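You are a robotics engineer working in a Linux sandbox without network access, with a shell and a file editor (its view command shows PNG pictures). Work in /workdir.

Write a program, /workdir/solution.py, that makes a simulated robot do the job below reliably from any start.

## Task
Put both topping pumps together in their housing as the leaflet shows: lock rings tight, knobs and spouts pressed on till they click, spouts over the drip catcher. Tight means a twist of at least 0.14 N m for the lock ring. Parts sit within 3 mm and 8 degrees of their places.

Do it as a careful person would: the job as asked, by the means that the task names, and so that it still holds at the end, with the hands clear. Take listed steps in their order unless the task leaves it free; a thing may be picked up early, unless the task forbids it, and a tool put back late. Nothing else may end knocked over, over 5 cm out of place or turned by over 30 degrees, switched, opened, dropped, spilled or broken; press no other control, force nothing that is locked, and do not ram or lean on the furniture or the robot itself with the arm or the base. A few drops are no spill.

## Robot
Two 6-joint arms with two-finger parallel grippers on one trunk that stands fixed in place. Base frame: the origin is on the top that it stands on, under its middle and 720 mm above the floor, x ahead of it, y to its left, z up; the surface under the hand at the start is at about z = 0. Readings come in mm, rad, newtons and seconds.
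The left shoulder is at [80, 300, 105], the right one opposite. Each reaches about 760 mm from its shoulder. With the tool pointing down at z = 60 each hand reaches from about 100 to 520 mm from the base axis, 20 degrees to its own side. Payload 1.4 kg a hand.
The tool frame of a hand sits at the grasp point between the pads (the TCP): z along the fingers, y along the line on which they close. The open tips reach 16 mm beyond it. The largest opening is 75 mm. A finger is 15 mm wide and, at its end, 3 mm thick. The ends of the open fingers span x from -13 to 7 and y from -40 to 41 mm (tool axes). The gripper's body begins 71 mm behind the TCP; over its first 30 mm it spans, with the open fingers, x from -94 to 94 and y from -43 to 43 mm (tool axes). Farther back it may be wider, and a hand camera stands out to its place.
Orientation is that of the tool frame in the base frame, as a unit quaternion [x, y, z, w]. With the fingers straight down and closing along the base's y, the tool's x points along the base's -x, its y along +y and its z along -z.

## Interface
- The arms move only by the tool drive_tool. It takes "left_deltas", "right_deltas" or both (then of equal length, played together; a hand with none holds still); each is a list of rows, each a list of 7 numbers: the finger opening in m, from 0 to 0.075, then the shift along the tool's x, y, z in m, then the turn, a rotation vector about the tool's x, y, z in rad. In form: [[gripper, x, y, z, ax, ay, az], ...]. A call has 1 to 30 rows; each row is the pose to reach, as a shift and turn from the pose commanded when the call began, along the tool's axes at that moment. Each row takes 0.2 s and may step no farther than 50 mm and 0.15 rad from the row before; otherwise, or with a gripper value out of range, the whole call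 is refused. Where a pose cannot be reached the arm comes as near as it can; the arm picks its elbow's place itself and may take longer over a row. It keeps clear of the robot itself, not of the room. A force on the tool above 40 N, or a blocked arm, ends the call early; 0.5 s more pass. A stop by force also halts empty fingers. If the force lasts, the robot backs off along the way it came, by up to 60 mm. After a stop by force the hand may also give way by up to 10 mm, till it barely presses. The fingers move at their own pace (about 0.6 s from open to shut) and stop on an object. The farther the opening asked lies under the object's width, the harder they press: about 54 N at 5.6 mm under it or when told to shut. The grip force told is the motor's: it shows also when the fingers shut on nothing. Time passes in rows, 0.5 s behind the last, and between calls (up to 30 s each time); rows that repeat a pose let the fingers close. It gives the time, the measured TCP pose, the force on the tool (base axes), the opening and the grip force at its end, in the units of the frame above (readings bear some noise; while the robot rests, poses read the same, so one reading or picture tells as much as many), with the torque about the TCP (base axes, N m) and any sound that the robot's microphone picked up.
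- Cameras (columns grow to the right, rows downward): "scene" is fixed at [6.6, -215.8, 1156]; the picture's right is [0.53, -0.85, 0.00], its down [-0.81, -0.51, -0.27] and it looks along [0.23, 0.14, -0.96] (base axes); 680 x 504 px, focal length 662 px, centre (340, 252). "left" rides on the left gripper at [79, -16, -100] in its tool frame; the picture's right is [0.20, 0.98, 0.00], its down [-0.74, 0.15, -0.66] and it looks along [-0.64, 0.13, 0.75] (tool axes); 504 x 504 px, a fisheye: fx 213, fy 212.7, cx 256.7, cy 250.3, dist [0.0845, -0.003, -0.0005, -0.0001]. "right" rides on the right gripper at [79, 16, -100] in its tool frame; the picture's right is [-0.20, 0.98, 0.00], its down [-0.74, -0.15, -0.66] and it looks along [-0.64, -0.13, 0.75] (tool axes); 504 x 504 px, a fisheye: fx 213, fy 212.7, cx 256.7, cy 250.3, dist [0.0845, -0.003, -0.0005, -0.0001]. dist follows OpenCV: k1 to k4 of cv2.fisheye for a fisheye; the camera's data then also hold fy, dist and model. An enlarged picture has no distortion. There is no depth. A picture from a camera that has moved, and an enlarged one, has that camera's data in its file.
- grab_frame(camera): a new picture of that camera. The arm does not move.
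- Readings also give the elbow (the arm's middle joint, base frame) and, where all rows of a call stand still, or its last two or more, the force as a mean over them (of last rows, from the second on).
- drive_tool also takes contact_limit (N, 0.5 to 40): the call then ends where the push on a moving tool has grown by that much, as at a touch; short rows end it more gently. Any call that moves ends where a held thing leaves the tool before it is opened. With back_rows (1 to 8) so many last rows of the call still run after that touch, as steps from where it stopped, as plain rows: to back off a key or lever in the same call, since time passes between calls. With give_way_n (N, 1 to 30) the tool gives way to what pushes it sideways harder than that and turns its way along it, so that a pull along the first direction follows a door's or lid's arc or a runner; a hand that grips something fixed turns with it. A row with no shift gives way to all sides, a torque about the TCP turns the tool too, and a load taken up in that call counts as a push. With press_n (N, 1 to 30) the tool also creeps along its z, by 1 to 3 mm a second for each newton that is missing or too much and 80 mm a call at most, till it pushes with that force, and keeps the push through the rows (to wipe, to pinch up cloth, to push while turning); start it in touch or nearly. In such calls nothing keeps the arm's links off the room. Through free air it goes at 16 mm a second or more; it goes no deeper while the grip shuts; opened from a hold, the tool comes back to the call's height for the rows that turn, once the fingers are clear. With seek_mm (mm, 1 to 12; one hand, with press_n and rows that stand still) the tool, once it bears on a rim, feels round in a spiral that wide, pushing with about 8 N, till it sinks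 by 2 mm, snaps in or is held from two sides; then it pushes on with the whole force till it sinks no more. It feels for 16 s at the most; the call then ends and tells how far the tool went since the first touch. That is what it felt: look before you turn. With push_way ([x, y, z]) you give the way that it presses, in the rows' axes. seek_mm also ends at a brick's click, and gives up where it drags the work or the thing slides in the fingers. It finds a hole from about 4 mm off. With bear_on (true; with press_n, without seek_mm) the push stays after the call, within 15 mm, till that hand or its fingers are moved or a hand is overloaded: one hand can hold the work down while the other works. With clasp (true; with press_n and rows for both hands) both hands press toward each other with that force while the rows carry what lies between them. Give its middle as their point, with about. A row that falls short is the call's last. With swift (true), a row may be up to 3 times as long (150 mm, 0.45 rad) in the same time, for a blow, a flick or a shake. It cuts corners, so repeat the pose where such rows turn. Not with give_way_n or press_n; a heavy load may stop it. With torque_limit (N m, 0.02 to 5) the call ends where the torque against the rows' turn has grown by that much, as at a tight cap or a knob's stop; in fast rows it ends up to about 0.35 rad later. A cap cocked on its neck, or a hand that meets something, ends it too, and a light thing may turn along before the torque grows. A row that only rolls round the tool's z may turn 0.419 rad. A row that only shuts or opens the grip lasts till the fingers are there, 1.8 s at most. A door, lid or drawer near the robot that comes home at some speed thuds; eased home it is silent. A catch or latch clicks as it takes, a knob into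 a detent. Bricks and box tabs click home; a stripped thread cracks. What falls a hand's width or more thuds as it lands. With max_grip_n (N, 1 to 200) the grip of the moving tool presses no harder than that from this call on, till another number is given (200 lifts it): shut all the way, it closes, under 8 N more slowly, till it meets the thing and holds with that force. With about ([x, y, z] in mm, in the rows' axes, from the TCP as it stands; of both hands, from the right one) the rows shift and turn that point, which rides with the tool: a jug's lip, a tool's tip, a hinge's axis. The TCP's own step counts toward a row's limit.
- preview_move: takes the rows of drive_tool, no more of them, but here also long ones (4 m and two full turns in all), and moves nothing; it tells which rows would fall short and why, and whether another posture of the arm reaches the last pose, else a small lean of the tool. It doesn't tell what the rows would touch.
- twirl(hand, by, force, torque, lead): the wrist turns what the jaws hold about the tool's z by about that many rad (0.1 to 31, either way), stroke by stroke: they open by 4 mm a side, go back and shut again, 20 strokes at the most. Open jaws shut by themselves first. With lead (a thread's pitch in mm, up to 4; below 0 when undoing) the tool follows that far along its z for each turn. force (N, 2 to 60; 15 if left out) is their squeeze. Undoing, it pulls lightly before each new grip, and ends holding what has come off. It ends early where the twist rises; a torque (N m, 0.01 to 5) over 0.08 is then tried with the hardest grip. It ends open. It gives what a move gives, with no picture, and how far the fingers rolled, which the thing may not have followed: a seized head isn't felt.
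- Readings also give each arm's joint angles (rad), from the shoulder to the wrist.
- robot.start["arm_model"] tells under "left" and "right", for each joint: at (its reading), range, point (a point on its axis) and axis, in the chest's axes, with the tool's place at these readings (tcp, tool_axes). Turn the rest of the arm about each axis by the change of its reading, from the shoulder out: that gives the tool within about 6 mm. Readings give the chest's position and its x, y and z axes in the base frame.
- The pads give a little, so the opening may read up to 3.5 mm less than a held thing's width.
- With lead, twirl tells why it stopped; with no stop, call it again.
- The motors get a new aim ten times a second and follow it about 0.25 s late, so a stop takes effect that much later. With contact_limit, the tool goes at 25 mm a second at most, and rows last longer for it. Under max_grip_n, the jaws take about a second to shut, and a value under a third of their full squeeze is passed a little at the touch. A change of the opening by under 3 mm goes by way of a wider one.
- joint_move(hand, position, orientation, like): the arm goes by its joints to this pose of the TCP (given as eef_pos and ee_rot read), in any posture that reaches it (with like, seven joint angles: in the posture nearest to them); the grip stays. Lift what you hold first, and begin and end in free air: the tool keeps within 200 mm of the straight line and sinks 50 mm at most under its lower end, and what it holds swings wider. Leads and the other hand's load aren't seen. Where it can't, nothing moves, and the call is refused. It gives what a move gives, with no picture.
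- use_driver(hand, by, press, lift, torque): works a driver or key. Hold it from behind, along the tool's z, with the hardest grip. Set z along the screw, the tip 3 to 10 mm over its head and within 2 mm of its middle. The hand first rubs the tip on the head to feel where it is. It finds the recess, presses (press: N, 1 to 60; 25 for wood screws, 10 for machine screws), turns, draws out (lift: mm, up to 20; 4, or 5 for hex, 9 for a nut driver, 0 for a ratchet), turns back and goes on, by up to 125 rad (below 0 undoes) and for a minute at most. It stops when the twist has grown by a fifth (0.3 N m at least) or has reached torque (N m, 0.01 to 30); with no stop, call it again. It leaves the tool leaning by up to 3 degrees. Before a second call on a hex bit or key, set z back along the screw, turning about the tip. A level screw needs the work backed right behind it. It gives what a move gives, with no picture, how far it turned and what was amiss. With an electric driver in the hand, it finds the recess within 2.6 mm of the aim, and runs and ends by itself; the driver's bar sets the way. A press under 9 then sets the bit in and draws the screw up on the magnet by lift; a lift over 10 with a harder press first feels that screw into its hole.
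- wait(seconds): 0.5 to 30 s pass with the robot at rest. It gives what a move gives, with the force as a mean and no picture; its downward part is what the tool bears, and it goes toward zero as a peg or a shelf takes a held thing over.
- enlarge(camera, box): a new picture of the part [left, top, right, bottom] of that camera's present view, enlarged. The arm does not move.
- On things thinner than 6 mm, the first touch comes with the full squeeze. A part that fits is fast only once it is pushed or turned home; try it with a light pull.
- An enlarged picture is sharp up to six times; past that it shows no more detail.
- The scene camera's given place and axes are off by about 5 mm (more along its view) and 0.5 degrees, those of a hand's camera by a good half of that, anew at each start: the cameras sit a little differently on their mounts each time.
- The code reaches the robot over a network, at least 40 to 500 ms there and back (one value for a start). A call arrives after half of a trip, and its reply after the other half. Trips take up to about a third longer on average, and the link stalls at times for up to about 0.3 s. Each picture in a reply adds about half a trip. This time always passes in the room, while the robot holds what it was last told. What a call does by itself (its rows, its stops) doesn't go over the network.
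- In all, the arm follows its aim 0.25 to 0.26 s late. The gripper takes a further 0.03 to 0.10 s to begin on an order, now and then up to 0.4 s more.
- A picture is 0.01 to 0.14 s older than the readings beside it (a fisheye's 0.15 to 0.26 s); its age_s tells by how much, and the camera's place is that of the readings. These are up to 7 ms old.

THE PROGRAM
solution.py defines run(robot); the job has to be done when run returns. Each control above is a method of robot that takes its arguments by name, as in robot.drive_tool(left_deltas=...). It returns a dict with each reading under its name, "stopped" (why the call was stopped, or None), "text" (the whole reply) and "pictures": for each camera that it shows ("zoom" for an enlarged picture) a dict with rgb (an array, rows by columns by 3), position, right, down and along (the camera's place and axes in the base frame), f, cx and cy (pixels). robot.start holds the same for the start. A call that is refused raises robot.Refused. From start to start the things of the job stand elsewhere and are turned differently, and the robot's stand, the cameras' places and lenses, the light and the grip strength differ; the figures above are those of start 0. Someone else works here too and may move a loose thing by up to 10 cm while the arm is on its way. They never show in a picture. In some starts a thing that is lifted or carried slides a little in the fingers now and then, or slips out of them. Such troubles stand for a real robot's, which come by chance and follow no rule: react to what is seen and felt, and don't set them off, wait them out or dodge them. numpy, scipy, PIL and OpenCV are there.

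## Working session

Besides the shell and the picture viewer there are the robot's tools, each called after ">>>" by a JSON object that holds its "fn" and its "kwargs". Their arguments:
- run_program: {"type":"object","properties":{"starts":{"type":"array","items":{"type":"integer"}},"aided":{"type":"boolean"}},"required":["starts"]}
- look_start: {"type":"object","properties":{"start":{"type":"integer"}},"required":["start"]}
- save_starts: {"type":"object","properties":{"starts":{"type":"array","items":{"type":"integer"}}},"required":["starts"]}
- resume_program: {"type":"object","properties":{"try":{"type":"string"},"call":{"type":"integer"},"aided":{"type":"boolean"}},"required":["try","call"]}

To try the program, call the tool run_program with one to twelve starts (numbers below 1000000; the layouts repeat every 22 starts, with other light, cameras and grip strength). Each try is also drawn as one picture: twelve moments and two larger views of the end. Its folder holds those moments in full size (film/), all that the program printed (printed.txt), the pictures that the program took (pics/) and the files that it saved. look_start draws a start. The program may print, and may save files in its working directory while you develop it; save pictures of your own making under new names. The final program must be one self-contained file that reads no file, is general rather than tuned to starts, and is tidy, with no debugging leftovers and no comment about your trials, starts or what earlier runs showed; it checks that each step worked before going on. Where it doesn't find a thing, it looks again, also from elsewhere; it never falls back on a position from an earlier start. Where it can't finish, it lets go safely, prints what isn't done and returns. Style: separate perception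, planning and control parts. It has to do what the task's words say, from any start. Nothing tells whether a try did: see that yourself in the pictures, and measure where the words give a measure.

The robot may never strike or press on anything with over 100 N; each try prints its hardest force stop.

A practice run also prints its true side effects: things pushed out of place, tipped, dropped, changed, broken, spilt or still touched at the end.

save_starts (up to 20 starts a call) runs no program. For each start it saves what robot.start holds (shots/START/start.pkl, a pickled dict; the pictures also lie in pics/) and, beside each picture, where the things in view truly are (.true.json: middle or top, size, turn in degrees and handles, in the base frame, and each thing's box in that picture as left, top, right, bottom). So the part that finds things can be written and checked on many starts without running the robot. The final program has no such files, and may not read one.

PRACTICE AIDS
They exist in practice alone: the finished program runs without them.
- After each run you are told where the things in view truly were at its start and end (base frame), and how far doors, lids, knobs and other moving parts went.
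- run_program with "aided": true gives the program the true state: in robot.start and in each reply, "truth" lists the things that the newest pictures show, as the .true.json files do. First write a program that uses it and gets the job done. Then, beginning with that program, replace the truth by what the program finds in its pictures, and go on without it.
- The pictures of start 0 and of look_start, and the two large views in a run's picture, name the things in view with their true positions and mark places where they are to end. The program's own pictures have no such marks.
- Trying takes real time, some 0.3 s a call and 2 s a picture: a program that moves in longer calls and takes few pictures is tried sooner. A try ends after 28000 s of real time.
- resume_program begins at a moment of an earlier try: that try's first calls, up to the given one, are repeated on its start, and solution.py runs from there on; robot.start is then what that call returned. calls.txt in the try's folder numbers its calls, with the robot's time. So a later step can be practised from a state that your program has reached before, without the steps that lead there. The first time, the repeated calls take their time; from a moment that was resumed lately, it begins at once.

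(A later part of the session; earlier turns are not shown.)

```bash
cd /workdir && cat src/2_planning.py
```

```text
# ======================================================================================================
# PLANNING
# ======================================================================================================

# The arm as balls (x, y, z, radius). Those far from the fingertips are swollen, as their place is less sure.
FINGER = np.array([(x, y, z, r) for z, y, r, xs in [
    (14, 1.5, 2.5, (-4.5, 4.5)), (6, 2, 3, (-12, -4, 4.5)), (-3, 2.7, 4, (-19, -8, 4)), (-13, 4, 6, (-27, -12, 3)),
    (-25, 6, 8.5, (-36, -17, 1)), (-38, 9, 12, (-49, -25, -1)), (-54, 12, 16, (-60, -32, -4)), (-58, 12, 16, (-85,))]
    for x in xs])
PALM = np.array([(x, y, -78, 19) for x in (-82, -56, -31, -6) for y in (-31, 0, 31)] + [(-82, 0, -98, 23)]
                + [(-44, 0, z, 36) for z in (-110, -140, -170)])
CAMERA = np.array([(86, 17, -108, 26), (55, 13, -113, 18), (28, 10, -116, 18), (2, 7, -119, 18)])
LIMBS = {3: np.array([(-45, 0, 74, 39), (-80, 0, 74, 41), (-45, 0, 30, 42), (0, 0, 0, 46)]),
         2: np.array([(-60, 0, z, 42) for z in (200, 160, 120, 80)] + [(-55, 0, 25, 58), (0, 0, 0, 60)]),
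         1: np.array([(0, 0, z, 44) for z in (205, 160, 115, 70)])}
LIMB_BALLS = sum(len(balls) for balls in LIMBS.values())
STAND = np.array([post(53, 0, 35), post(48, 35, 105), post(28, 105, 250, x=-12), post(36, 250, 700, x=-35)]
                 + [solid for y in (-300, 300) for solid in (post(50, 0, 70, 60, y), post(58, 60, 145, 68, y),
                                                             block(25, 95, y - 100, y + 100, 0, 2.5))])
POINTING_DOWN = turn(Y, PI)
STAND_OFF = 55.0   # the hand comes and leaves along its fingers for this far
LIFT = 45.0        # a part is lifted straight up by this much


def opening_for(width):
    return np.minimum(width + 11, FULL_OPENING)


def moved_balls(pose, balls):
    centres = carry(pose, balls[..., :3])
    return np.concatenate([centres, np.broadcast_to(balls[..., 3:], centres.shape[:-1] + (1,))], -1)


def finger_balls(opening):
    finger = FINGER + np.multiply.outer(opening, [[0, 0.5, 0, 0]])
    return np.concatenate([finger, finger * [1, -1, 1, 1]], -2)


@cache
def outline_balls(kind):
    """Small balls on a thing's outline, to keep it clear while it is carried."""
    rims = SHAPES[kind].hull.reshape(-1, 2, 16, 3)[:, :, ::2]
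    rims = np.concatenate([rims + (np.roll(rims, 1, 2) - rims) * t for t in np.arange(6) / 6], 2)
    points = np.concatenate([rims[:, 0] + (rims[:, 1] - rims[:, 0]) * t for t in (0, 1, 0.5, 0.25, 0.75)]).reshape(-1, 3)
    kept = points[:1]
    for point in points:
        if norm(kept - point, axis=1).min() > 5 + SHAPES[kind].radius / 4:
            kept = np.vstack([kept, point])
    return np.c_[kept, np.full(len(kept), 2.0)]


def shortest_way(lengths, clear, checks):
    """The nodes on a short way from node 0 to node 1, or None. An edge is checked only when a best way uses it."""
    parents, queue = {}, [(0.0, 0.0, 0, 0)]
    while queue and checks and 1 not in parents:
        _, so_far, node, parent = heapq.heappop(queue)
        if node in parents:
            continue
        checks -= 1
        if node == 0 or clear(parent, node):
            parents[node] = parent
            for after in set(range(len(lengths))) - set(parents):
                way = so_far + lengths[node, after]
                heapq.heappush(queue, (way + 1.5 * lengths[after, 1] - 9 * (after == 1), way, after, node))
    if 1 not in parents:
        return None
    order = [1]
    while order[0]:
        order.insert(0, parents[order[0]])
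    return order


class Space:
    """The room that one arm has: among the things, the robot's stand and the other arm."""
    FAR = 40.0

    def __init__(self, world, hand, other_postures=(), without=(), daring=0.0):
        self.hand, self.model, self.daring = hand, world.cameras[hand], daring
        self.bodies = [(np.eye(4), STAND[i:j]) for i, j in ((0, 4), (4, 7), (7, 10))]
        self.bodies += [(inv(thing.pose), thing.shape.solids) for thing in world.things
                        if not thing.hand and thing not in without]
        for joints in other_postures:
            balls = Space(world, OTHER[hand]).balls(joints, FULL_OPENING)
            self.bodies.append((np.eye(4), np.array([post(r + 5, z - r - 5, z + r + 5, x, y) for x, y, z, r in balls
                                                     if not 2.5 < r < 16])))

    def balls(self, joints, opening, load=None):
        links = self.model.links(joints)
        groups = [finger_balls(opening), CAMERA * [1, MIRROR[self.hand], 1, 1], PALM]
        if load is not None:
            groups.insert(0, moved_balls(load.in_hand, outline_balls(load.kind)))
        return np.concatenate([moved_balls(links[-1], balls) for balls in groups]
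                              + [moved_balls(links[i], balls) for i, balls in LIMBS.items()], -2)

    def gaps(self, balls):
        """For each ball the gap to the nearest obstacle but the table, up to FAR."""
        flat = balls.reshape(-1, 4)
        gap = np.full(len(flat), self.FAR)
        for to_body, solids in self.bodies:
            low, high = (solids[:, :3] - solids[:, 3:6]).min(0), (solids[:, :3] + solids[:, 3:6]).max(0)
            points = to_body[:3, :3] @ flat[:, :3].T + to_body[:3, 3:]
            near = np.flatnonzero(np.maximum(low[:, None] - points, points - high[:, None]).max(0) < flat[:, 3] + gap)
            gap[near] = np.minimum(gap[near], solid_distance(points.T[near], solids) - flat[near, 3])
        return gap.reshape(balls.shape[:-1])

    def clearances(self, joints, opening, load=None):
        """For each row of joint angles the least gap at the fingertips and the load, and that of all the rest."""
        balls = self.balls(joints, opening, load)
        gap = np.minimum(self.gaps(balls[:, :-2]), balls[:, :-2, Z] - balls[:, :-2, 3])
        small = balls[:, :-2, 3] < 5
        hand, limbs = balls[:, :-LIMB_BALLS], balls[:, -8:]
        apart = np.sqrt(abs((hand[..., None, :3] ** 2).sum(-1) + (limbs[:, None, :, :3] ** 2).sum(-1)
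                            - 2 * hand[..., :3] @ np.swapaxes(limbs[..., :3], 1, 2)))
        from_itself = (apart - hand[..., 3:] - limbs[:, None, :, 3]).min((1, 2)) + 5
        return np.where(small, gap, self.FAR).min(1), np.minimum(np.where(small, self.FAR, gap).min(1), from_itself)

    def clearance(self, joints, opening, load=None):
        return np.minimum(*self.clearances(joints, opening, load))

    def rate(self, stages, openings):
        """The cost of each candidate, inf where it fails. Each stage holds one tool pose for each candidate."""
        strain, solutions = np.zeros(len(openings)), []
        for tools in stages:
            alive = np.flatnonzero(np.isfinite(strain))
            joints = np.zeros((len(strain), 6))
            joints[alive] = found = self.model.solve(tools[alive])
            room = np.nan_to_num(np.minimum(found[:, 2] - 0.45, 1.3 - abs(found[:, 4]))) / 2
            room = np.minimum(room, joint_room(self.hand, found))
            solutions.append(joints)
            room[abs(joints - solutions[0])[alive].max(1) > 1.2] = 0
            strain[alive] = np.maximum(strain[alive], np.where(room > 0.04, 3 * np.exp(-room.clip(0) / 0.08), np.inf))
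        gaps = np.full((2, len(strain)), self.FAR)
        for joints in solutions:
            alive = np.flatnonzero(np.isfinite(strain) & (gaps.min(0) > -self.daring))
            if len(alive):
                gaps[:, alive] = np.minimum(gaps[:, alive], self.clearances(joints[alive], openings[alive]))
        crowding = 2 * np.exp(-gaps.clip(-10) / [[1.5], [5]]).sum(0)
        return np.where(gaps.min(0) > -self.daring, strain + crowding, np.inf)

    def access(self, poses, grasps, rise):
        """For each grasp the cost of reaching a part at the best of some poses that look alike, and that pose."""
        tools = (poses @ grasps["pose"][:, None]).reshape(-1, 4, 4)
        tips = carry(tools, finger_balls(grasps["width"].repeat(len(poses)))[:, [0, 1, len(FINGER), len(FINGER) + 1], :3])
        hopeful = (tools[:, Z, Z] < 0.2) & (tips[..., Z].min(1) > 2.5)
        hopeful[hopeful] = joint_room(self.hand, solve_joints(self.hand, tools[hopeful])) > -0.08
        cost = np.full(len(tools), np.inf)
        tools, openings = tools[hopeful], opening_for(grasps["width"]).repeat(len(poses))[hopeful]
        stages = [tools, shift(z=rise) @ tools, tools @ shift(z=-STAND_OFF), tools @ shift(z=-STAND_OFF / 2),
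                  shift(z=rise / 2) @ tools]
        low_camera = (1 - tools[:, Z, :3] @ (CAMERA[0, :3] * [1, 0, 1]) / 75).clip(0)
        cost[hopeful] = self.rate(stages, openings) + 0.8 * (PI - lean(tools)) ** 2 + 1.5 * low_camera
        cost = cost.reshape(len(grasps), len(poses))
        return cost.min(1), cost.argmin(1)

    def path(self, start, goal, opening, load, random):
        """Joint angles to pass from start to goal, by a wide berth if there is one; or None."""
        ends = np.array([start, goal])
        end_gaps, tools = self.clearance(ends, opening, load), self.model.links(ends)[-1]
        retreats = np.vstack([self.model.solve(shift(z=up) @ tools @ shift(z=-back))
                              for up, back in ((0, 40), (40, 0), (30, 30), (0, 90), (90, 0), (70, 70))])

        def clear(i, j):
            reach = self.balls(np.linspace(nodes[i], nodes[j], 5), opening, load)
            length = norm(np.diff(reach, axis=0), axis=-1).sum(0).max()
            t = np.linspace(0, 1, int(length / 14) + 3)
            needed = np.full(len(t), berth)
            for node, way in ((i, t), (j, 1 - t)):
                if node < 2:
                    needed = np.minimum(needed, min(end_gaps[node] - 1.5, 0.8 * end_gaps[node]) + flare * length * way)
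            return (self.clearance(nodes[i] + np.outer(t, nodes[j] - nodes[i]), opening, load) > needed).all()

        for count, spread, berth, flare in ((60, 0.25, 25, 0.25), (150, 0.5, 20, 0.15), (300, 0.9, 14, 0.04)):
            t = random.uniform(-0.3, 1.3, (count, 1)).clip(0, 1)
            vias = start + t * (goal - start) + random.normal(0, spread, (count, 6)) * random.random((count, 1))
            vias[:, 1] -= random.uniform(0, 2 * spread, count)
            vias = np.vstack([retreats, vias]).clip(*(JOINT_RANGE[self.hand] + [[0.06], [-0.06]]))
            vias = vias[self.at_ease(vias) & (abs(solve_joints(self.hand, tool_pose(self.hand, vias)) - vias).max(1) < 1e-3)]
            nodes = np.vstack([ends, vias[self.clearance(vias, opening, load) > berth]])
            order = shortest_way(norm((nodes[:, None] - nodes) * [1.3, 1.3, 1.1, 1, 1, 1], axis=-1) + 0.15, clear, 2 * count)
            if order:
                return nodes[order]
        return None

    def at_ease(self, joints):
        return (joint_room(self.hand, joints) > 0.05) & (joints[:, 2] > 0.5) & (abs(joints[:, 4]) < 1.2)

    def viewpoints(self, point, distances, random, count=8000):
        """Joint angles from which the hand's camera sees a point past the fingers, and the camera's places."""
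        ways = (turn(Z, random.uniform(-PI, PI, count)) @ turn(Y, PI - np.arccos(random.uniform(0.2, 1, count)))
                @ turn(Z, random.uniform(-PI, PI, count)))
        cameras = (shift(*point) @ ways @ shift(z=-random.uniform(*distances, count))
                   @ turn(Y, random.uniform(-0.5, 0.5, count)) @ turn(X, -random.uniform(0.3, 0.65, count)))
        cameras = cameras[self.at_ease(solve_joints(self.hand, cameras @ inv(self.model.mount)))][:400]
        joints = self.model.solve(cameras @ inv(self.model.mount))
        good = self.at_ease(joints)
        good[good] = self.clearance(joints[good], FULL_OPENING) > 28
        return joints[good], cameras[good, :3, 3]

    def sight(self, cameras, point):
        """For each camera's place, how free its line of sight to the point is: the least gap, as an angle."""
        ways = np.arange(30, 400, 12)
        spots = point + unit(cameras - point)[:, None] * ways[:, None]
        return (self.gaps(np.concatenate([spots, 0 * spots[..., :1]], -1)) / ways.clip(0, 130)).min(1)


@dataclass
class Handling:
    """How a kind of part is gripped."""
    grips: list      # each: poses in the part (the fingers close along y and may tilt about it), width, cost
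    backs: tuple     # how far the TCP may stay behind such a point
    squeeze: float   # N
    weight: float    # N


def round_about(point, count):
    return shift(*point) @ turn(Z, np.arange(count) * 2 * PI / count)


ACROSS = turn(Z, PI / 2)
KNOB = Handling([(shift(z=18), 36, 0)], (0, 4, 8, 11), 50, 0.2)
HANDLING = {
    "jar": Handling([(shift(0, y, 86) @ ACROSS, 58, abs(y) / 40) for y in (-30, 0, 30)]
                    + [(round_about((28, y, 88), 2) @ ACROSS, 2.2, 1.5 + abs(y) / 40) for y in (-25, 0, 25)]
                    + [(round_about((0, 54, 88), 2), 2.2, 2.5)], (0,), 35, 0.8),
    "body": Handling([(round_about((0, 0, 104), 16), 33.5, 0)]
                     + [(round_about((0, y, 89), 2) @ ACROSS, 62, 1.5) for y in (-45, -14, 20)], (1, 6), 50, 2.0),
    "ball": Handling([(shift(z=8), 16, 0)], (9, 10.5, 12, 13.3), 20, 0.15),
    "spring": Handling([(shift(z=z), 23.5, (58 - z) / 30) for z in (58, 45)], (0, 7, 11), 20, 0.1),
    "plunger": Handling([(shift(z=z), 10, (70 - z) / 30) for z in (70, 55)], (0, 11, 14, 17), 35, 0.4),
    "ring": Handling([(shift(z=9), 46, 0)], (4, 7, 10, 13), 35, 0.2),
    "brown knob": KNOB,
    "red knob": KNOB,
    "spout": Handling([(round_about((0, 0, 19), 12), 17, 0), (round_about((0, 0, 36), 12), 12, 0.2),
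                       (round_about((0, -16, 48.3), 2) @ ACROSS, 12, 0.5)]
                      + [(shift(0, -25, 48.3) @ turn(Y, roll) @ round_about((0, 0, 0), 2) @ ACROSS, 12, 1)
                         for roll in (-1.67, -1.2, 1.2, 1.67)], (2, 11, 14, 17), 54, 0.5),
    "catcher": Handling([(shift(z=12) @ ACROSS, 39, 0)]
                        + [(shift(x, 0, 12), 52, abs(x) / 50) for x in (-78, -40, 0, 40, 78)]
                        + [(shift(x, y, 14), 2, 1 + abs(x) / 50) for x in (-46, -9, 9, 46) for y in (-25, 25)],
                        (6, 9, 12), 35, 0.6),
}
GRASP = np.dtype([("pose", float, (4, 4)), ("width", float), ("cost", float)])


@cache
def grasps_for(kind):
    """All tool poses, in the part's frame, at which only the pads meet it."""
    handling, found = HANDLING[kind], []
    tilts = np.radians([0, 10, 20, 30, 38, 45, 52, 60, 75, 90, 105, 120, 128, 135, 142, 150, 165, 180])
    tilts = np.zeros(1) if kind == "ball" else np.r_[tilts, -tilts[1:-1]]
    for frames, width, cost in handling.grips:
        balls = np.vstack([finger_balls(width + 9), PALM, CAMERA * [1, 0, 1, 1.2]])
        balls = np.vstack([balls - (0, 0, way, 0) for way in (0, 12, 25, 40)])
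        for back in handling.backs:
            for tool in (frames.reshape(-1, 1, 4, 4) @ turn(Y, tilts) @ POINTING_DOWN @ shift(z=-back)).reshape(-1, 4, 4):
                if (solid_distance(carry(tool, balls[:, :3]), SHAPES[kind].solids) > balls[:, 3]).all():
                    found.append((tool, width, cost + (back / 13) ** 3))
    return np.array(found, GRASP)


@cache
def alike(kind):
    """The turns that leave a part looking the same."""
    shape = SHAPES[kind]
    turns = round_about((0, 0, 0), shape.symmetry or 24)
    tilts = {"ball": np.radians([0, -12, 12, -25, 25, -37, 37, -50]), "spring": np.array([0, PI])}.get(kind, np.zeros(1))
    middle = shift(z=shape.middle[Z])
    return (turns[:, None] @ middle @ turn(Y, tilts) @ inv(middle)).reshape(-1, 4, 4)


@dataclass(eq=False)
class Place:
    """Where a part is let go: on the table, or on the thing that it is fitted to."""
    offset: np.ndarray
    rise: float = LIFT   # it comes straight down from this far above
    base: Thing = None
    cost: float = 0.0

    @property
    def pose(self):
        return self.base.pose @ self.offset if self.base else self.offset


@dataclass
class Move:
    """One hand takes a part and lets go of it at a place."""
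    part: Thing
    hand: str
    grasp: np.void
    start_turn: np.ndarray   # which of the poses that look alike is meant, where it lies
    place: Place
    end_turn: np.ndarray     # and at the place

    @property
    def take(self):
        return self.part.pose @ self.start_turn @ self.grasp["pose"]

    @property
    def give(self):
        return self.place.pose @ self.end_turn @ (inv(self.part.in_hand) if self.part.hand else self.grasp["pose"])


class Route:
    """The ways to bring one part to one of its places, setting it down for a new grip where need be."""
    MOVE_COST = 4.0

    def __init__(self, world, part, places, daring):
        self.world, self.part, self.goals = world, part, len(places)
        self.spaces = [Space(world, hand, without=[part], daring=daring) for hand in HANDS]
        self.grasps = grasps_for(part.kind)
        if part.hand:
            self.grasps = np.append(self.grasps, np.array([(inv(part.in_hand), part.width, 0)], GRASP))
        self.places, self.costs, self.turns = [], [], []
        for place in [Place(part.pose), *places]:
            self.add(place)
        if part.hand:
            self.costs[0][:], self.turns[0][:] = np.inf, 0
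            self.costs[0][HANDS.index(part.hand), -1] = 0
        for pose in part.failed_grasps:
            apart = to_step(inv(pose) @ self.grasps["pose"]) / [8, 8, 8, 0.4, 0.4, 0.4]
            for costs in self.costs[bool(part.hand):]:
                costs += 2 * np.exp(-(apart ** 2).sum(1))

    def add(self, place, useful=None):
        costs, turns = np.full((2, len(self.grasps)), np.inf), np.zeros((2, len(self.grasps)), int)
        for i, space in enumerate(self.spaces):
            some = slice(None) if useful is None else useful[i]
            costs[i, some], turns[i, some] = space.access(place.pose @ alike(self.part.kind), self.grasps[some], place.rise)
        self.places.append(place)
        self.costs.append(costs + place.cost + self.grasps["cost"] / 2)
        self.turns.append(turns)

    def add_set_downs(self, count, random, all_grasps):
        """Adds free spots on the table or a board; unless all_grasps, only for the grasps of the two ends."""
        useful = None if all_grasps else np.isfinite(self.costs[:1 + self.goals]).any(0)
        shape, space = self.part.shape, self.spaces[0]
        centre = np.median([thing.middle[Y] for thing in self.world.things if thing.shape.flat])
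        for _ in range(150 * count):
            up = shape.rests[random.integers(len(shape.rests)) * (random.random() < 0.7)]
            if up[Z] < self.part.pose[Z, Z] - 0.6 and up[Z] < shape.rests[0, Z]:
                continue
            spot = random.uniform([110, -150], [500, 150]) + [0, random.choice([0, 0, centre, self.part.middle[Y]])]
            pose = shift(*spot) @ turn(Z, random.uniform(-PI, PI)) @ levelling(up) @ shift(*-shape.middle)
            hull = carry(pose, shape.hull)
            foot = hull[hull[:, Z] < hull[:, Z].min() + 12]
            floor = self.world.floor(np.vstack([foot + (x, y, 0) for x in (-10, 10) for y in (-10, 10)]))
            pose = shift(z=floor[0] - hull[:, Z].min()) @ pose
            outline = moved_balls(pose, outline_balls(self.part.kind))
            outline[:, Z] = outline[:, Z].clip(floor[0] + 16)
            if np.ptp(floor) == 0 and floor[0] < 20 and abs(spot[Y] - centre) < 430 and space.gaps(outline).min() > 13:
                self.add(Place(pose, cost=1.5 * (shape.symmetry == 0 and abs(up[Z]) < 0.5)), useful)
                count -= 1
            if not count:
                break

    def best(self):
        """For each goal the cost of the cheapest way there, and the place to go to first."""
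        costs = np.array(self.costs).reshape(len(self.costs), -1)
        edges = np.array([(row + costs).min(1) for row in costs]) + self.MOVE_COST
        edges[1:1 + self.goals] = np.inf
        total, first = edges[0], np.arange(len(edges))
        for _ in range(3):
            through = total[:, None] + edges
            first = np.where(through.min(0) < total, first[through.argmin(0)], first)
            total = np.minimum(total, through.min(0))
        return total[1:1 + self.goals], first[1:1 + self.goals]

    def move_to(self, index):
        hand, grasp = np.unravel_index(np.argmin(self.costs[0] + self.costs[index]), self.costs[0].shape)
        start, end = alike(self.part.kind)[[self.turns[0][hand, grasp], self.turns[index][hand, grasp]]]
        return Move(self.part, HANDS[hand], self.grasps[grasp], start, self.places[index], end)


def plan_move(world, parts, places, random, daring):
    """The first move of the cheapest way to bring one of the parts to one of the places, or None."""
    routes = [Route(world, part, places, daring) for part in parts]
    for effort, good_enough in enumerate((12, 15, 17, 20, 24, 28, 34, 60)):
        for route in routes * (effort > 0):
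            route.add_set_downs(10, random, all_grasps=effort > 3)
        totals, firsts = map(np.array, zip(*[route.best() for route in routes]))
        left_over = totals[::-1, ::-1].clip(0, 16) if totals.shape == (2, 2) else 0
        part, place = np.unravel_index(np.argmin(1.1 * totals + left_over), totals.shape)
        if totals[part, place] < good_enough:
            return routes[part].move_to(firsts[part, place])
    return None


def plan_set_down(world, part, random):
    """A move that puts the held part down anywhere safe, or None."""
    route = Route(world, part, [], 2.0)
    route.add_set_downs(40, random, all_grasps=False)
    costs = [np.inf] + [(route.costs[0] + costs).min() for costs in route.costs[1:]]
    return route.move_to(np.argmin(costs)) if np.isfinite(min(costs)) else None


def plan_watch(world, hand, now, worker_postures, point, random):
    """Postures, the best first, in which the idle hand is out of the way and sees a point from the side.

    The last of the worker's postures is the one that it has when it is watched."""
    space, worker = Space(world, hand, worker_postures), world.cameras[OTHER[hand]]
    joints, cameras = space.viewpoints(point, (200, 520), random)
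    camera_now = space.model.links(now)[-1] @ space.model.mount
    aim = unit(carry(inv(camera_now), point[None]))[0]
    if aim[Y] < -0.2 and aim[Z] > 0.68 and space.clearance(now[None], FULL_OPENING)[0] > 25:
        joints, cameras = np.vstack([joints, now]), np.vstack([cameras, camera_now[:3, 3]])
    ways = unit(cameras - point)
    workers_way = unit((worker.links(worker_postures[-1])[-1] @ worker.mount)[:3, 3] - point)
    free = Space(world, hand, worker_postures[-1:]).sight(cameras, point)
    effort = norm(joints - now, axis=1)
    cost = (norm(cameras - point, axis=1) / 300 + 3 * (ways @ workers_way) ** 2 + 4 * (ways[:, Z] - 0.5) ** 2
            - 6 * free.clip(-0.4, 0.25) + 0.25 * effort + 0.8 * (effort > 0)
            - space.clearance(joints, FULL_OPENING) / 25)
    return joints[np.argsort(cost)[:4]]
```

```bash
cd /workdir && cat src/3_control.py
```

```text
# ======================================================================================================
# CONTROL
# ======================================================================================================

class Setback(Exception):
    """A step didn't go as planned; it can be planned anew."""


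class Rig:
    """The calls to the robot, in joint angles as they are read."""

    def __init__(self, robot):
        self.robot, self.reading = robot, robot.start
        self.aim = {hand: self.joints(hand) for hand in HANDS}   # what the motors were last told
        self.lag = {hand: np.zeros(6) for hand in HANDS}         # how far a loaded arm stays behind that
        self.opening = dict.fromkeys(HANDS, FULL_OPENING)

    def joints(self, hand):
        return mirrored(hand, np.delete(self.reading[f"{hand}_joint angles"], 2) - [0, 0, 0, 0, PI / 2, 0])

    def width(self, hand):
        return self.reading[f"{hand}_width"]

    def force(self, hand):
        return np.array(self.reading.get(f"{hand}_mean force", self.reading[f"{hand}_ft_force"]))

    def torque(self, hand):
        return np.array(self.reading[f"{hand}_ft_torque"])

    def heard(self, sound):
        return sound in self.reading["text"]

    def mount(self, hand):
        return inv(tool_pose(hand, self.joints(hand))) @ camera_pose(self.robot.start["pictures"][hand])

    def picture(self, camera, box=None):
        reply = self.robot.enlarge(camera=camera, box=box) if box else self.robot.grab_frame(camera=camera)
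        return reply["pictures"]["zoom" if box else camera]

    def box_around(self, camera, point, size):
        """The part of a camera's view that shows so many mm around a point in its axes, or None."""
        picture = self.robot.start["pictures"][camera]
        if not in_picture(picture, point, 8):
            return None
        half = np.clip(size / 2 * picture["f"] / norm(point), 42, 125)
        centre = pixels_of(picture, point).clip(half, np.array(picture["rgb"].shape[1::-1]) - half)
        return np.r_[centre - half, centre + half].astype(int).tolist()

    def drive(self, rows, **options):
        """Takes the hands through rows of joint angles. Gives why they were stopped, or None."""
        for at in range(0, len(next(iter(rows.values()))), 30):
            for hand, joints in rows.items():
                steps = to_step(inv(tool_pose(hand, self.aim[hand])) @ tool_pose(hand, joints[at:at + 30]))
                openings = np.full(len(steps), self.opening[hand])
                options[f"{hand}_deltas"] = np.c_[openings / 1000, steps[:, :3] / 1000, steps[:, 3:]].tolist()
            try:
                self.reading = self.robot.drive_tool(**options)
            except self.robot.Refused as refusal:
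                raise Setback(f"a move was refused: {refusal}") from refusal
            stopped = self.reading["stopped"]
            for hand, joints in rows.items():
                self.aim[hand] = self.joints(hand) if stopped else joints[at:at + 30][-1]
            if stopped:
                return stopped
        return None

    def follow(self, paths, speed, rest=0, **options):
        """Drives along paths of joint angles at so many mm a second on each leg, then rests for some rows."""
        timed = {}
        for hand, path in paths.items():
            fine = divided(np.vstack([self.aim[hand], path]), 10)
            tools = tool_pose(hand, fine)
            steps = to_step(inv(tools[:-1]) @ tools[1:])
            lengths = np.maximum(norm(steps[:, :3], axis=1), 340 * norm(steps[:, 3:], axis=1))
            timed[hand] = fine, np.r_[0, np.cumsum(lengths.reshape(-1, 10) / np.reshape(speed, (-1, 1)) + 1e-9)]
        count = int(max(times[-1] for _, times in timed.values()) / 0.2) + 2
        share = np.r_[np.arange(0.5, count - 1), count - 1, [count - 1] * rest] / (count - 1)
        return self.drive({hand: np.array([np.interp(share * times[-1], times, angles) for angles in fine.T]).T
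                           for hand, (fine, times) in timed.items()}, **options)

    def move(self, paths, speed, weight=0.0, free=True):
        """Moves along paths, making up for a load's weight. Unless free, the hand may end in touch."""
        lift = {hand: joint_give(hand, np.array(path), weight * UP) for hand, path in paths.items()}
        stopped = self.follow({hand: path + lift[hand] + self.lag[hand] for hand, path in paths.items()}, speed, rest=1)
        if stopped:
            raise Setback(stopped)
        for hand in paths if free else ():
            behind = self.aim[hand] - lift[hand][-1] - self.joints(hand)
            if weight:
                self.lag[hand] += 0.7 * (behind.clip(-0.06, 0.06) - self.lag[hand])
            else:
                self.aim[hand] = self.aim[hand] - 0.7 * behind

    def push(self, hand, joints, force, speed=40, **options):
        """Aims so that the hand, standing at these joint angles, presses straight down with this force."""
        return self.follow({hand: joints + joint_give(hand, joints, -force * UP)}, speed, rest=2, **options)

    def grip(self, hand, squeeze):
        self.opening[hand] = 0.0
        self.drive({hand: self.aim[hand][None]}, max_grip_n=squeeze)
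        return self.width(hand)

    def relax(self, hand):
        """Stops pressing, so that the hand won't spring when it lets go."""
        self.lag[hand] = np.zeros(6)
        self.follow({hand: self.joints(hand)}, 80)

    def open(self, hand, opening):
        self.opening[hand], self.lag[hand] = float(opening), np.zeros(6)
        self.drive({hand: self.aim[hand][None]})
```

```bash
cd /workdir && cat src/4_task.py; cat harness.py
```

```text
# ======================================================================================================
# TASK
# ======================================================================================================

ASIDE = [-1.5, 0.0, 1.0, 1.45, 0.0, 0.0]
SURVEY = [[-0.07, -0.01, 1.77, 1.16, -0.61, 1.78], [-1.15, -0.2, 1.86, 1.09, -0.43, 1.75],
          [-1.64, -0.44, 2.12, 1.41, -0.74, 1.26], [-1.6, -0.41, 1.96, 1.47, -0.25, 1.79],
          [0.75, -0.43, 1.84, 1.46, 0.02, 1.52], [0.36, 0.4, 1.13, 1.32, 0.33, -1.24],
          [0.82, -0.19, 1.81, 1.36, 0.46, -1.55], [-0.2, 0.09, 1.71, 1.18, 0.52, -1.74],
          [-1.03, -0.46, 1.92, 1.47, 0.22, -1.47]]


class Handler:
    """Looking, taking and letting go."""

    def __init__(self, robot):
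        self.rig = Rig(robot)
        self.world = World({hand: self.rig.mount(hand) for hand in HANDS})
        self.random = np.random.default_rng(1)

    @property
    def held(self):
        return next((thing for thing in self.world.things if thing.hand), None)

    def load(self, hand):
        return self.held if self.held and self.held.hand == hand else None

    def tool(self, hand):
        return self.world.cameras[hand].links(self.rig.joints(hand))[-1]

    def joints_for(self, hand, tools):
        joints = self.world.cameras[hand].solve(tools)
        if (joint_room(hand, joints) < -0.02).any():
            raise Setback("the place is out of reach")
        return joints

    # ---- Moving

    def travel(self, hand, goal):
        """Goes to a posture round all that is in the way. Tells whether there was a way."""
        start, load = self.rig.joints(hand), self.load(hand)
        if abs(goal - start).max() < 0.02:
            return True
        space = Space(self.world, hand, [self.rig.joints(OTHER[hand])])
        opening = load.width if load else self.rig.opening[hand]
        path = space.path(start, goal, opening, load, self.random)
        if path is not None:
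            path = divided(path, 12)[1:]
            speeds = np.interp(space.clearance(path, opening, load), [15, space.FAR], [100, 200 if load else 240])
            self.rig.move({hand: path}, speeds, HANDLING[load.kind].weight if load else 0.0)
        return path is not None

    def travel_to(self, hand, tool):
        goal, other = self.joints_for(hand, tool), OTHER[hand]
        if not (self.travel(hand, goal) or self.travel(other, mirrored(other, ASIDE)) and self.travel(hand, goal)):
            raise Setback("there is no clear way")

    def reach(self, hand, *tools, speed=80, free=True):
        """Goes through tool poses in straight lines."""
        line, load = [self.tool(hand)], self.load(hand)
        for tool in tools:
            line += list(nudged(line[-1], np.outer(np.arange(1, 9) / 8, step_between(line[-1], tool))))
        weight = HANDLING[load.kind].weight if load else 0.0
        self.rig.move({hand: self.joints_for(hand, np.array(line[1:]))}, speed, weight, free)

    def back_off(self, hand):
        """Leaves along the fingers, or lifts a held part, as far as the arm can."""
        tool, model = self.tool(hand), self.world.cameras[hand]
        for way in (STAND_OFF, 35, 15):
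            away = shift(z=way) @ tool if self.load(hand) else tool @ shift(z=-way)
            if joint_room(hand, model.solve(away)) > 0:
                return self.reach(hand, away)

    # ---- Looking

    def view(self, camera, box=None):
        picture = self.rig.picture(camera, box)
        if camera == "scene":
            return self.world.add_view(camera, picture)
        opening = None if self.rig.opening[camera] < 15 else self.rig.width(camera)
        return self.world.add_view(camera, picture, self.rig.joints(camera), opening)

    def close_up(self, camera, point):
        """A list with an enlarged view of a point, if the camera has it in sight."""
        if camera == "scene":
            pose = camera_pose(self.rig.robot.start["pictures"][camera])
        else:
            pose = self.tool(camera) @ self.world.cameras[camera].mount
        box = self.rig.box_around(camera, carry(inv(pose), point[None])[0], 270)
        return [self.view(camera, box)] if box else []

    def look(self, hand, point=None):
        """Takes the hand's view and, of a point, those of the other cameras too, and updates the world."""
        self.world.remember(keep=5)
        views = [] if point is None else self.close_up("scene", point) + self.close_up(OTHER[hand], point)
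        views.append(self.view(hand))
        self.world.adjust()
        if part := self.held:
            tool = self.tool(part.hand)
            part.pose = tool @ part.in_hand
            self.world.follow(part, views, gripped(tool, part.in_hand))
            part.in_hand = inv(tool) @ part.pose
        if self.world.revise(views):
            self.world.adjust()
        return views

    def scan(self):
        """The scene camera's view of the table, in enlarged tiles."""
        picture = self.rig.robot.start["pictures"]["scene"]
        table = np.mgrid[-40:621:60, -800:641:60, 0:101:100].reshape(3, -1).T
        pixels = pixels_of(picture, carry(inv(camera_pose(picture)), table))
        size = np.array(picture["rgb"].shape[1::-1])
        corners = [size * (x, y) for x in (0, 0.32, 0.64) for y in (0, 0.32, 0.64)]
        return [self.view("scene", np.r_[corner, corner + 0.36 * size].astype(int).tolist()) for corner in corners
                if (abs(pixels - corner - 0.18 * size) < 0.16 * size).all(1).any()]

    def survey(self):
        """Finds the things and calibrates the arms, from postures above everything on the table."""
        world, rig = self.world, self.rig
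        rig.move({hand: [np.r_[rig.joints(hand)[0], 0.1, 1.1, 1.45, 0, rig.joints(hand)[5]], mirrored(hand, ASIDE)]
                  for hand in HANDS}, 200)
        world.discover(self.scan())
        world.adjust()
        for posture in SURVEY:
            rig.move({hand: [mirrored(hand, posture)] for hand in HANDS}, 220)
            for hand in HANDS:
                self.view(hand)
            world.adjust()
            world.discover(world.views, [kind for kind, shape in SHAPES.items() if shape.flat])
        for _ in range(2):
            for view in world.views:
                world.register(view)
            world.adjust(4)
            for thing in [thing for thing in world.things if not thing.shape.flat]:
                world.forget(thing)
            world.discover(world.views)
            world.adjust(4)

    def inspect(self, point):
        """Looks at a point with a free hand, from a new side."""
        for hand in sorted(HANDS, key=lambda hand: norm(point - SHOULDER[hand])):
            if self.load(hand):
                continue
            space = Space(self.world, hand, [self.rig.joints(OTHER[hand])])
            joints, cameras = space.viewpoints(point, (190, 330), self.random)
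            before = [unit(view.pose[:3, 3] - point) for view in self.world.views if view.covers(point)]
            sameness = np.max([unit(cameras - point) @ way for way in before + [-UP]], axis=0)
            for goal in joints[np.argsort(sameness - 5 * space.sight(cameras, point).clip(-0.3, 0.15))[:3]]:
                if self.travel(hand, goal):
                    return self.look(hand, point)
        return []

    def search(self, kind, near=None):
        """Looks for a missing thing: near a point first, then all over the table. Tells whether it was found."""
        grid = np.mgrid[80:541:230, -690:571:210, 10:11].reshape(3, -1).T
        points = [] if near is None else [near] + list(near + self.random.normal(0, [40, 40, 0], (2, 3)))
        known = len(self.world.all(kind))
        for point in points + [None] + list(self.random.permutation(grid)) + [None]:
            views = self.scan() if point is None else self.inspect(point)
            if views:
                self.world.discover(views)
            if len(self.world.all(kind)) > known:
                return True
        return False

    def post_watcher(self, hand, tools, point):
        """Sets the other hand where it sees a point and leaves room for this one's tool poses."""
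        other = OTHER[hand]
        postures = [self.rig.joints(hand), *self.joints_for(hand, np.array(tools))]
        choices = plan_watch(self.world, other, self.rig.joints(other), postures, point, self.random)
        any(self.travel(other, goal) for goal in [*choices, mirrored(other, ASIDE)])

    # ---- Taking and letting go

    def take(self, move):
        part, hand, planned, width = move.part, move.hand, move.take, move.grasp["width"]
        self.rig.opening[hand] = float(opening_for(width))
        self.travel_to(hand, planned @ shift(z=-STAND_OFF))
        if all(support_for(part, self.look(hand, point)) < 0.4 for point in (None, part.middle)):
            part.failed_grasps.append(move.grasp["pose"])
            if support_for(part, self.inspect(part.middle)) < 0.4:
                self.world.forget(part)
                self.search(part.kind, part.middle)
            raise Setback(f"the {part.kind} wasn't seen where it had been")
        for _ in range(3):
            if not close_to(move.take, planned, 7, 0.15):
                raise Setback(f"the {part.kind} doesn't lie as planned")
            self.reach(hand, move.take @ shift(z=0.8 * (inv(move.take) @ self.tool(hand))[Z, 3]), move.take, free=False)
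            self.look(hand)
            if close_to(self.tool(hand), move.take, 2, 0.05):
                break
        self.world.remember()
        part.failed_grasps.append(move.grasp["pose"])
        if not close_to(self.tool(hand), move.take, 5, 0.1):
            raise Setback(f"the fingers didn't get round the {part.kind}")
        part.width = self.rig.grip(hand, HANDLING[part.kind].squeeze)
        if not max(0.4, width - 5) < part.width < width + 5.5:
            self.rig.open(hand, opening_for(width))
            raise Setback(f"the fingers missed the {part.kind}")
        part.failed_grasps.pop()
        self.world.loosen(part)
        part.hand, part.in_hand, part.fitted = hand, inv(move.grasp["pose"]), False
        self.reach(hand, shift(z=LIFT) @ self.tool(hand))

    def let_go(self, part):
        hand = part.hand
        self.world.remember()
        self.rig.relax(hand)
        part.pose, part.hand = self.tool(hand) @ part.in_hand, None
        self.rig.open(hand, opening_for(part.width))
        self.world.loosen(part)
        self.back_off(hand)

    def align(self, move, height, aside=lambda: np.eye(4)):
        """Brings the held part, by sight, right over its place. Gives the tool pose that does so best."""
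        part, hand = move.part, move.hand
        for _ in range(4):
            self.look(hand, move.place.pose[:3, 3] + (height + ENTRY_HEIGHTS.get((part.kind, height), 0)) * UP)
            if not close_to(inv(part.in_hand), move.grasp["pose"], 6, 0.15):
                raise Setback(f"the {part.kind} slid in the fingers")
            wanted = shift(z=height) @ aside() @ move.give
            if close_to(part.pose, wanted @ part.in_hand, 2.2, 0.035):
                break
            if not close_to(self.tool(hand), wanted, 25, 0.3):
                raise Setback("the place has moved")
            self.reach(hand, wanted)
        return wanted

    def set_down(self, move):
        self.travel_to(move.hand, shift(z=LIFT) @ move.give)
        self.reach(move.hand, self.align(move, LIFT), shift(z=-2.5) @ move.give, speed=50, free=False)
        self.let_go(move.part)
        self.look(move.hand, move.part.middle)


def close_to(pose, other, distance, angle):
    step = step_between(pose, other)
    return norm(step[:3]) < distance and norm(step[3:]) < angle


ENTRY_HEIGHTS = {("body", 18): 85}


@dataclass
class Step:
    """One step of the leaflet."""
    kind: str
    base: str            # the kind of thing that the part goes into or onto
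    seat: tuple          # its place there; x is mirrored for the left pump
    stops: tuple         # heights above that place at which it is lined up
    drop: float = 0.0    # the height at which it is let go
    sides: tuple = (-1, 1)


STEPS = [
    Step("jar", "housing", (52, 32.4, 10.6), (82,)),
    Step("body", "jar", (0, 16, 12), (108, 18)),
    Step("ball", "body", (0, 0, 6), (118,), drop=108),
    Step("spring", "body", (0, 0, 20), (104,), drop=72),
    Step("plunger", "body", (0, 0, 90), (33,)),
    Step("ring", "body", (0, 0, 100.5), (80, 24)),
    Step("brown knob", "plunger", (0, 0, 72), (20,), sides=(-1,)),
    Step("red knob", "plunger", (0, 0, 72), (20,), sides=(1,)),
    Step("spout", "body", (0, -54.3, 91.4), (19,)),
    Step("catcher", "housing", (0, -67.5, 6.2), (14,), sides=(0,)),
]


class Assembly(Handler):
    """The leaflet's steps."""
    PATIENCE = 12   # setbacks for each part

    def __init__(self, robot):
        super().__init__(robot)
        self.fitted = {}   # (kind, side) -> the part

    def open_sides(self, step):
        return [side for side in step.sides if (step.kind, side) not in self.fitted]

    def place(self, step, side):
        base = self.fitted.get((step.base, side)) or self.world.all(step.base)[0]
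        x, y, z = step.seat
        return Place(shift(side * x, y, z + step.drop), step.stops[0] - step.drop, base)

    def assemble(self):
        self.survey()
        for kind in self.world.missing():
            self.search(kind)
        for step in STEPS:
            while self.open_sides(step):
                self.fit_one(step)

    def fit_one(self, step):
        """Goes on until one more part of this step is in its place."""
        sides, setbacks = self.open_sides(step), 0
        while self.open_sides(step) == sides:
            try:
                setbacks += 0.5
                if setbacks > self.PATIENCE:
                    break
                self.make_move(step, sides, daring=min(setbacks // 2, 3))
            except Setback as setback:
                print(f"{step.kind}: {setback}")
                setbacks += 0.5
                self.recover()
        else:
            return
        raise Setback(f"the {step.kind} couldn't be put in its place")

    def make_move(self, step, sides, daring):
        for kind in (step.base, step.kind):
            if not [thing for thing in self.world.all(kind) if kind == step.base or not thing.fitted]:
                if not self.search(kind):
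                    raise Setback(f"the {kind} wasn't found")
        parts = [self.held] if self.held else [part for part in self.world.all(step.kind) if not part.fitted]
        places = {self.place(step, side): side for side in sides}
        move = plan_move(self.world, parts, list(places), self.random, daring)
        if not move:
            self.inspect(parts[self.random.integers(len(parts))].middle)
            raise Setback("no grasp was found")
        tools = [move.take] * (not self.held) + [move.give, shift(z=move.place.rise) @ move.give]
        self.post_watcher(move.hand, tools, move.place.pose[:3, 3] + move.place.rise * UP)
        if not self.held:
            self.take(move)
        if move.place not in places:
            return self.set_down(move)
        self.put_in(step, move, places[move.place])
        self.fitted[step.kind, places[move.place]] = move.part

    def put_in(self, step, move, side):
        part, hand = move.part, move.hand
        self.travel_to(hand, shift(z=move.place.rise) @ move.give)
        aside = lambda: np.eye(4)
        for i, stop in enumerate(step.stops):
            over = self.align(move, stop - step.drop, aside)
            if i + 1 < len(step.stops):
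                self.lower(hand, over, shift(z=step.stops[i + 1] - step.drop) @ move.give)
        if "knob" in step.kind or step.kind == "spout":
            self.press_home(move, over)
        elif step.kind == "ring":
            self.screw_on(move, over)
        else:
            self.lower(hand, over, shift(z=0 if step.drop else -2) @ move.give)
        self.let_go(part)
        self.check_seat(step, move)

    def lower(self, hand, over, goal):
        """Lowers the held part; where it catches, it is eased round a little until it goes on."""
        self.reach(hand, over, goal, speed=40, free=False)
        for radius in (3, 6, None):
            tool = self.tool(hand)
            if tool[Z, 3] < goal[Z, 3] + 4.5:
                return
            if radius:
                centre = shift(z=max(0, tool[Z, 3] - goal[Z, 3] - 8)) @ goal
                circle = radius * turn(Z, np.arange(7) * PI / 3)[:, :3, X]
                self.reach(hand, *(shift(*circle.T) @ centre), centre, goal, speed=20, free=False)
        self.held.failed_grasps.append(inv(self.held.in_hand))
        self.reach(hand, over)
        raise Setback("it didn't go in")

    def check_seat(self, step, move):
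        """Looks whether the part sits where it should."""
        part, world = move.part, self.world
        for thing in world.things:
            if thing.fitted:
                world.loosen(thing, spread=SEATED)
        world.loosen(world.all("housing")[0])
        seat = shift(z=-step.drop) @ move.place.pose
        world.loosen(part, seat, SEATED)
        part.fitted = True
        self.look(move.hand, seat[:3, 3] + part.shape.marks[0, Z] * UP)

    def recover(self):
        """Gets clear after a setback, and looks for a part that has slipped."""
        part = self.held
        if part and self.rig.width(part.hand) < 0.4 * part.width:
            hand, part.hand = part.hand, None
            self.world.forget(part)
            self.rig.open(hand, FULL_OPENING)
            self.search(part.kind, self.tool(hand)[:3, 3] * [1, 1, 0.1])
        for hand in HANDS:
            if Space(self.world, hand).clearance(self.rig.joints(hand)[None], self.rig.width(hand))[0] < 8:
                self.back_off(hand)

    def finish(self):
        """Sets down what is held and takes both hands away."""
        if self.held and (move := plan_set_down(self.world, self.held, self.random)):
            self.set_down(move)
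        for hand in HANDS * 2:
            self.travel(hand, mirrored(hand, ASIDE))


def run(robot):
    job = Assembly(robot)
    try:
        job.assemble()
    except Setback as setback:
        print(f"Stopped: {setback}.")
    job.finish()
    left = [f"{step.kind} ({len(job.open_sides(step))})" for step in STEPS if job.open_sides(step)]
    print("Not done: " + ", ".join(left) if left else "Both pumps are put together.")


"dev harness: logs, checkpoints. cfg.json: until (kind or 'survey'), resume (checkpoint path), extra (module with go(job,W))"
import sys,os,time,pickle,json,traceback,io,shutil,numpy as np
import sol
from sol import *
np.set_printoptions(suppress=True,linewidth=200,precision=1)
NAME={'housing':'pump housing','catcher':'drip catcher','jar':'pump jar','body':'pump body','ball':'valve ball','spring':'return spring','plunger':'plunger','ring':'lock ring','brown knob':'pump knob','red knob':'pump knob','spout':'spout'}
LOG=None;DEPTH=0;W=None;JOB=None
def log(*a): print(f'{W.n:4d} {W.t:6.1f}'+' '*DEPTH,*a,file=LOG,flush=True)
def slim(r):
    r=dict(r);r['pictures']={k:dict(p,rgb=cv2.imencode('.png',np.asarray(p['rgb']))[1].tobytes()) for k,p in r.get('pictures',{}).items()};return r
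class Wrap:
    def __init__(s,robot,start=None,n=0):
        s._r=robot;s.Refused=robot.Refused;s.start=start or robot.start;s.n=n;s.t=0;s.f=open('calls.pkl','wb');s.truth=robot.start.get('truth') or []
        pickle.dump((n,'start',{},s.start),s.f)
    def __getattr__(s,name):
        def call(**kw):
            try: r=getattr(s._r,name)(**kw)
            except s.Refused as e: log('REFUSED',name,e);raise
            s.n+=1;s.t=r.get('time_s',s.t);pickle.dump((s.n,name,kw,slim(r)),s.f);s.f.flush()
            s.truth=r.get('truth') or []
            if name not in('grab_frame','enlarge'):
                for h in HANDS:
                    if h+'_deltas' in kw or kw.get('hand')==h:
                        o={k:v for k,v in kw.items() if 'deltas' not in k}
                        snd=[l for l in r['text'].split('\n') if not l.startswith(('left_','right_','left joints allow','right joints allow','time_s','chest','truth')) and l.strip()]
                        log('.',h[0],len(kw.get(h+'_deltas',[])),o or '',np.array(r[h+'_eef_pos']),'F',np.array(r.get(h+'_mean force',r[h+'_ft_force'])),'T',r[h+'_ft_torque'],'w',r[h+'_width'],r['stopped'] or '',' | '.join(snd)[:300])
            return r
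        return call
def true_of(t):
    c=[u for u in W.truth if u['name']==NAME.get(t.kind)]
    if c:
        u=min(c,key=lambda u:norm(u['centre']-t.middle))
        if norm(u['centre']-t.middle)<60: return u
def gauge(world):
    "planar motion that takes truth into the world frame"
    P=[(t.middle,np.array(u['centre'])) for t in world.things if not t.hand and t.kind!='spout' for u in [true_of(t)] if u]
    if len(P)<3: return np.eye(4)
    a,b=map(np.array,zip(*P));w=np.ones(len(a))
    for k in range(8):
        ma,mb=w@a/w.sum(),w@b/w.sum();A,B=a-ma,b-mb
        G=shift(*ma[:2])@turn(Z,np.arctan2(w@(B[:,0]*A[:,1]-B[:,1]*A[:,0]),w@(A*B)[:,:2].sum(1)))@shift(*-mb[:2])
        w=1/(1+(norm(carry(G,b)-a,axis=1)/2)**2)
    return G
def errors(world,least=0):
    G=gauge(world);out=[]
    for t in world.things:
        u=true_of(t)
        if u:
            e=t.middle-carry(G,np.array([u['centre']]))[0];d=np.degrees(lean(t.pose))
            if t.hand or norm(e)>least: out.append(f"{'*'*bool(t.hand)}{t.kind} {e} {d:.0f}/{u['tilt']}")
        elif not least or t.hand: out.append(f"{t.kind} @{t.middle.round()} {np.degrees(lean(t.pose)):.0f}")
    return '; '.join(out)
def show(a):
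    if isinstance(a,Move): return f"<{a.part.kind} {a.hand} from {a.part.middle.round()} to {a.place.pose[:3,3].round()} w{a.grasp['width']} g{a.grasp['pose'][:3,3]} gz{a.grasp['pose'][:3,2]} tilt {180-np.degrees(lean(a.take)):.0f}/{180-np.degrees(lean(a.give)):.0f}>"
    if isinstance(a,(Thing,Step)): return a.kind
    if isinstance(a,np.ndarray): return str(a[:3,3] if a.shape==(4,4) else a) if a.size<17 else '..'
    return str(a) if isinstance(a,(str,int,float,bool,np.number,np.bool_)) else '_'
class Saver(pickle.Pickler):
    def persistent_id(s,o):
        if isinstance(o,Wrap): return 'robot'
        if isinstance(o,Detector): return 'det'
        if isinstance(o,np.ndarray) and o.dtype==np.uint8 and o.ndim==3: return o.shape
class Loader(pickle.Unpickler):
    def persistent_load(s,k): return W if k=='robot' else Detector() if k=='det' else np.broadcast_to(np.uint8(0),k)
def load(path): return Loader(open(path,'rb')).load()
def checkpoint(job): Saver(open(f'ck{W.n}.pkl','wb')).dump(job)
def trace(cls,name,before=None,after=None):
    f=getattr(cls,name,None)
    if not f: return
    def g(self,*a,**k):
        global DEPTH
        if before: before(self)
        log(name,*map(show,a));DEPTH+=1;t0=time.process_time()
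        try: r=f(self,*a,**k)
        except Setback as e:
            if not getattr(e,'told',0): log('SETBACK',e);e.told=1
            raise
        finally: DEPTH-=1
        if after: after(self,r)
        if isinstance(r,(bool,np.bool_,float,str)) and r is not True: log('->',name,r)
        return r
    setattr(cls,name,g)
def dump_view(world,v):
    pickle.dump(dict(call=v.call,cam=v.camera,pose=v.pose,n=sum(len(i) for i,j in v.matches.values()),opening=v.width,tools=v.tools,mount=world.cameras[v.camera].mount if v.camera!='scene' else None,
        things=[(t.kind,t.pose if t in world.things and t.since<=v.number and not t.hand else p,h,f) for t,p,h,f in v.snap]+[(t.kind,t.pose,None,t.fitted) for t in world.things if t.since<=v.number and all(t is not s[0] for s in v.snap)]),VF);VF.flush()
def instrument():
    for n in 'travel back_off inspect search post_watcher take let_go align set_down put_in lower check_seat recover finish press_home screw_on'.split()+CFG.get('trace',[]): trace(Assembly,n)
    def snap(s,views):
        for v in views: v.snap=[(t,t.pose,t.hand,t.fitted) for t in s.world.things]
        log('seen',[f'{v.camera[0]}{sum(len(i) for i,j in v.matches.values())}' for v in views],errors(s.world,3))
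    trace(Assembly,'look',after=snap)
    def done(s,r):
        if 'leaflet' in s.world.missing() and CFG.get('hack'):
            m=np.mean([t.middle for t in s.world.things if 'board' in t.kind],0);t=Thing('leaflet',shift(m[0]+245,m[1])@turn(Z,-PI/2),s.world.count);s.world.things.append(t);s.world.memory=s.world.memory.extended([t])
        log('survey',to_step(gauge(s.world))*[1,1,1,1e3,1e3,1e3],errors(s.world),'MISSING',s.world.missing());checkpoint(s)
        if CFG.get('until')=='survey': raise Stop
    trace(Assembly,'survey',after=done)
    trace(Assembly,'make_move',before=checkpoint)
    for n in CFG.get('ck',[]): trace(Assembly,n,before=checkpoint)
    f=Assembly.fit_one
    def fit_one(s,step):
        if step.kind==CFG.get('until'): raise Stop
        return f(s,step)
    Assembly.fit_one=fit_one
    av=World.add_view
    def add_view(w,*a,**k):
        v=av(w,*a,**k);v.call=W.n;v.snap=[(t,t.pose,t.hand,t.fitted) for t in w.things if w.count>40];v.tools={h:(JOB.rig.joints(h),JOB.rig.width(h)) for h in HANDS};v.width=None if v.camera=='scene' else JOB.rig.width(v.camera);return v
    World.add_view=add_view
    rm=World.remember
    def remember(w,keep=0):
        for v in w.views[:len(w.views)-keep]*(len(w.views)>keep): dump_view(w,v)
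        rm(w,keep)
    World.remember=remember
    pm=sol.plan_move
    def plan(*a,**k):
        t0=time.process_time();m=pm(*a,**k);log('plan',show(m),f'{time.process_time()-t0:.1f}s');return m
    sol.plan_move=plan
class Stop(Exception): pass
def run(robot):
    global LOG,W,CFG,VF,JOB
    CFG=json.load(open('/workdir/cfg.json'));LOG=open('log.txt','w');VF=open('views.pkl','wb');instrument()
    if CFG.get('resume'):
        p='/workdir/runs/'+CFG['resume'];W=Wrap(robot,pickle.load(open(os.path.dirname(p)+'/calls.pkl','rb'))[3],int(p.split('/ck')[1][:-4]));JOB=job=load(p);job.rig.reading={**job.rig.reading,**robot.start};Assembly.survey=lambda s:None
    else: W=Wrap(robot);JOB=job=Assembly(W)
    if CFG.get('hack'):
        f=Assembly.search;Assembly.search=lambda s,kind,near=None:False if kind in('red knob','brown knob','spout') else f(s,kind,near)
    if 'patience' in CFG: Assembly.PATIENCE=CFG['patience']
    try:
        if CFG.get('extra'): __import__(CFG['extra']).go(job,W,log)
        else: job.assemble()
    except Stop: pass
    except Exception: traceback.print_exc(file=LOG);print(traceback.format_exc().splitlines()[-1])
    try:
        if CFG.get('until')!='survey': job.finish()
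    except Exception: traceback.print_exc(file=LOG)
    job.world.remember();log('END cpu',time.process_time(),len(job.fitted));print('fitted',len(job.fitted),'missing',job.world.missing())
```

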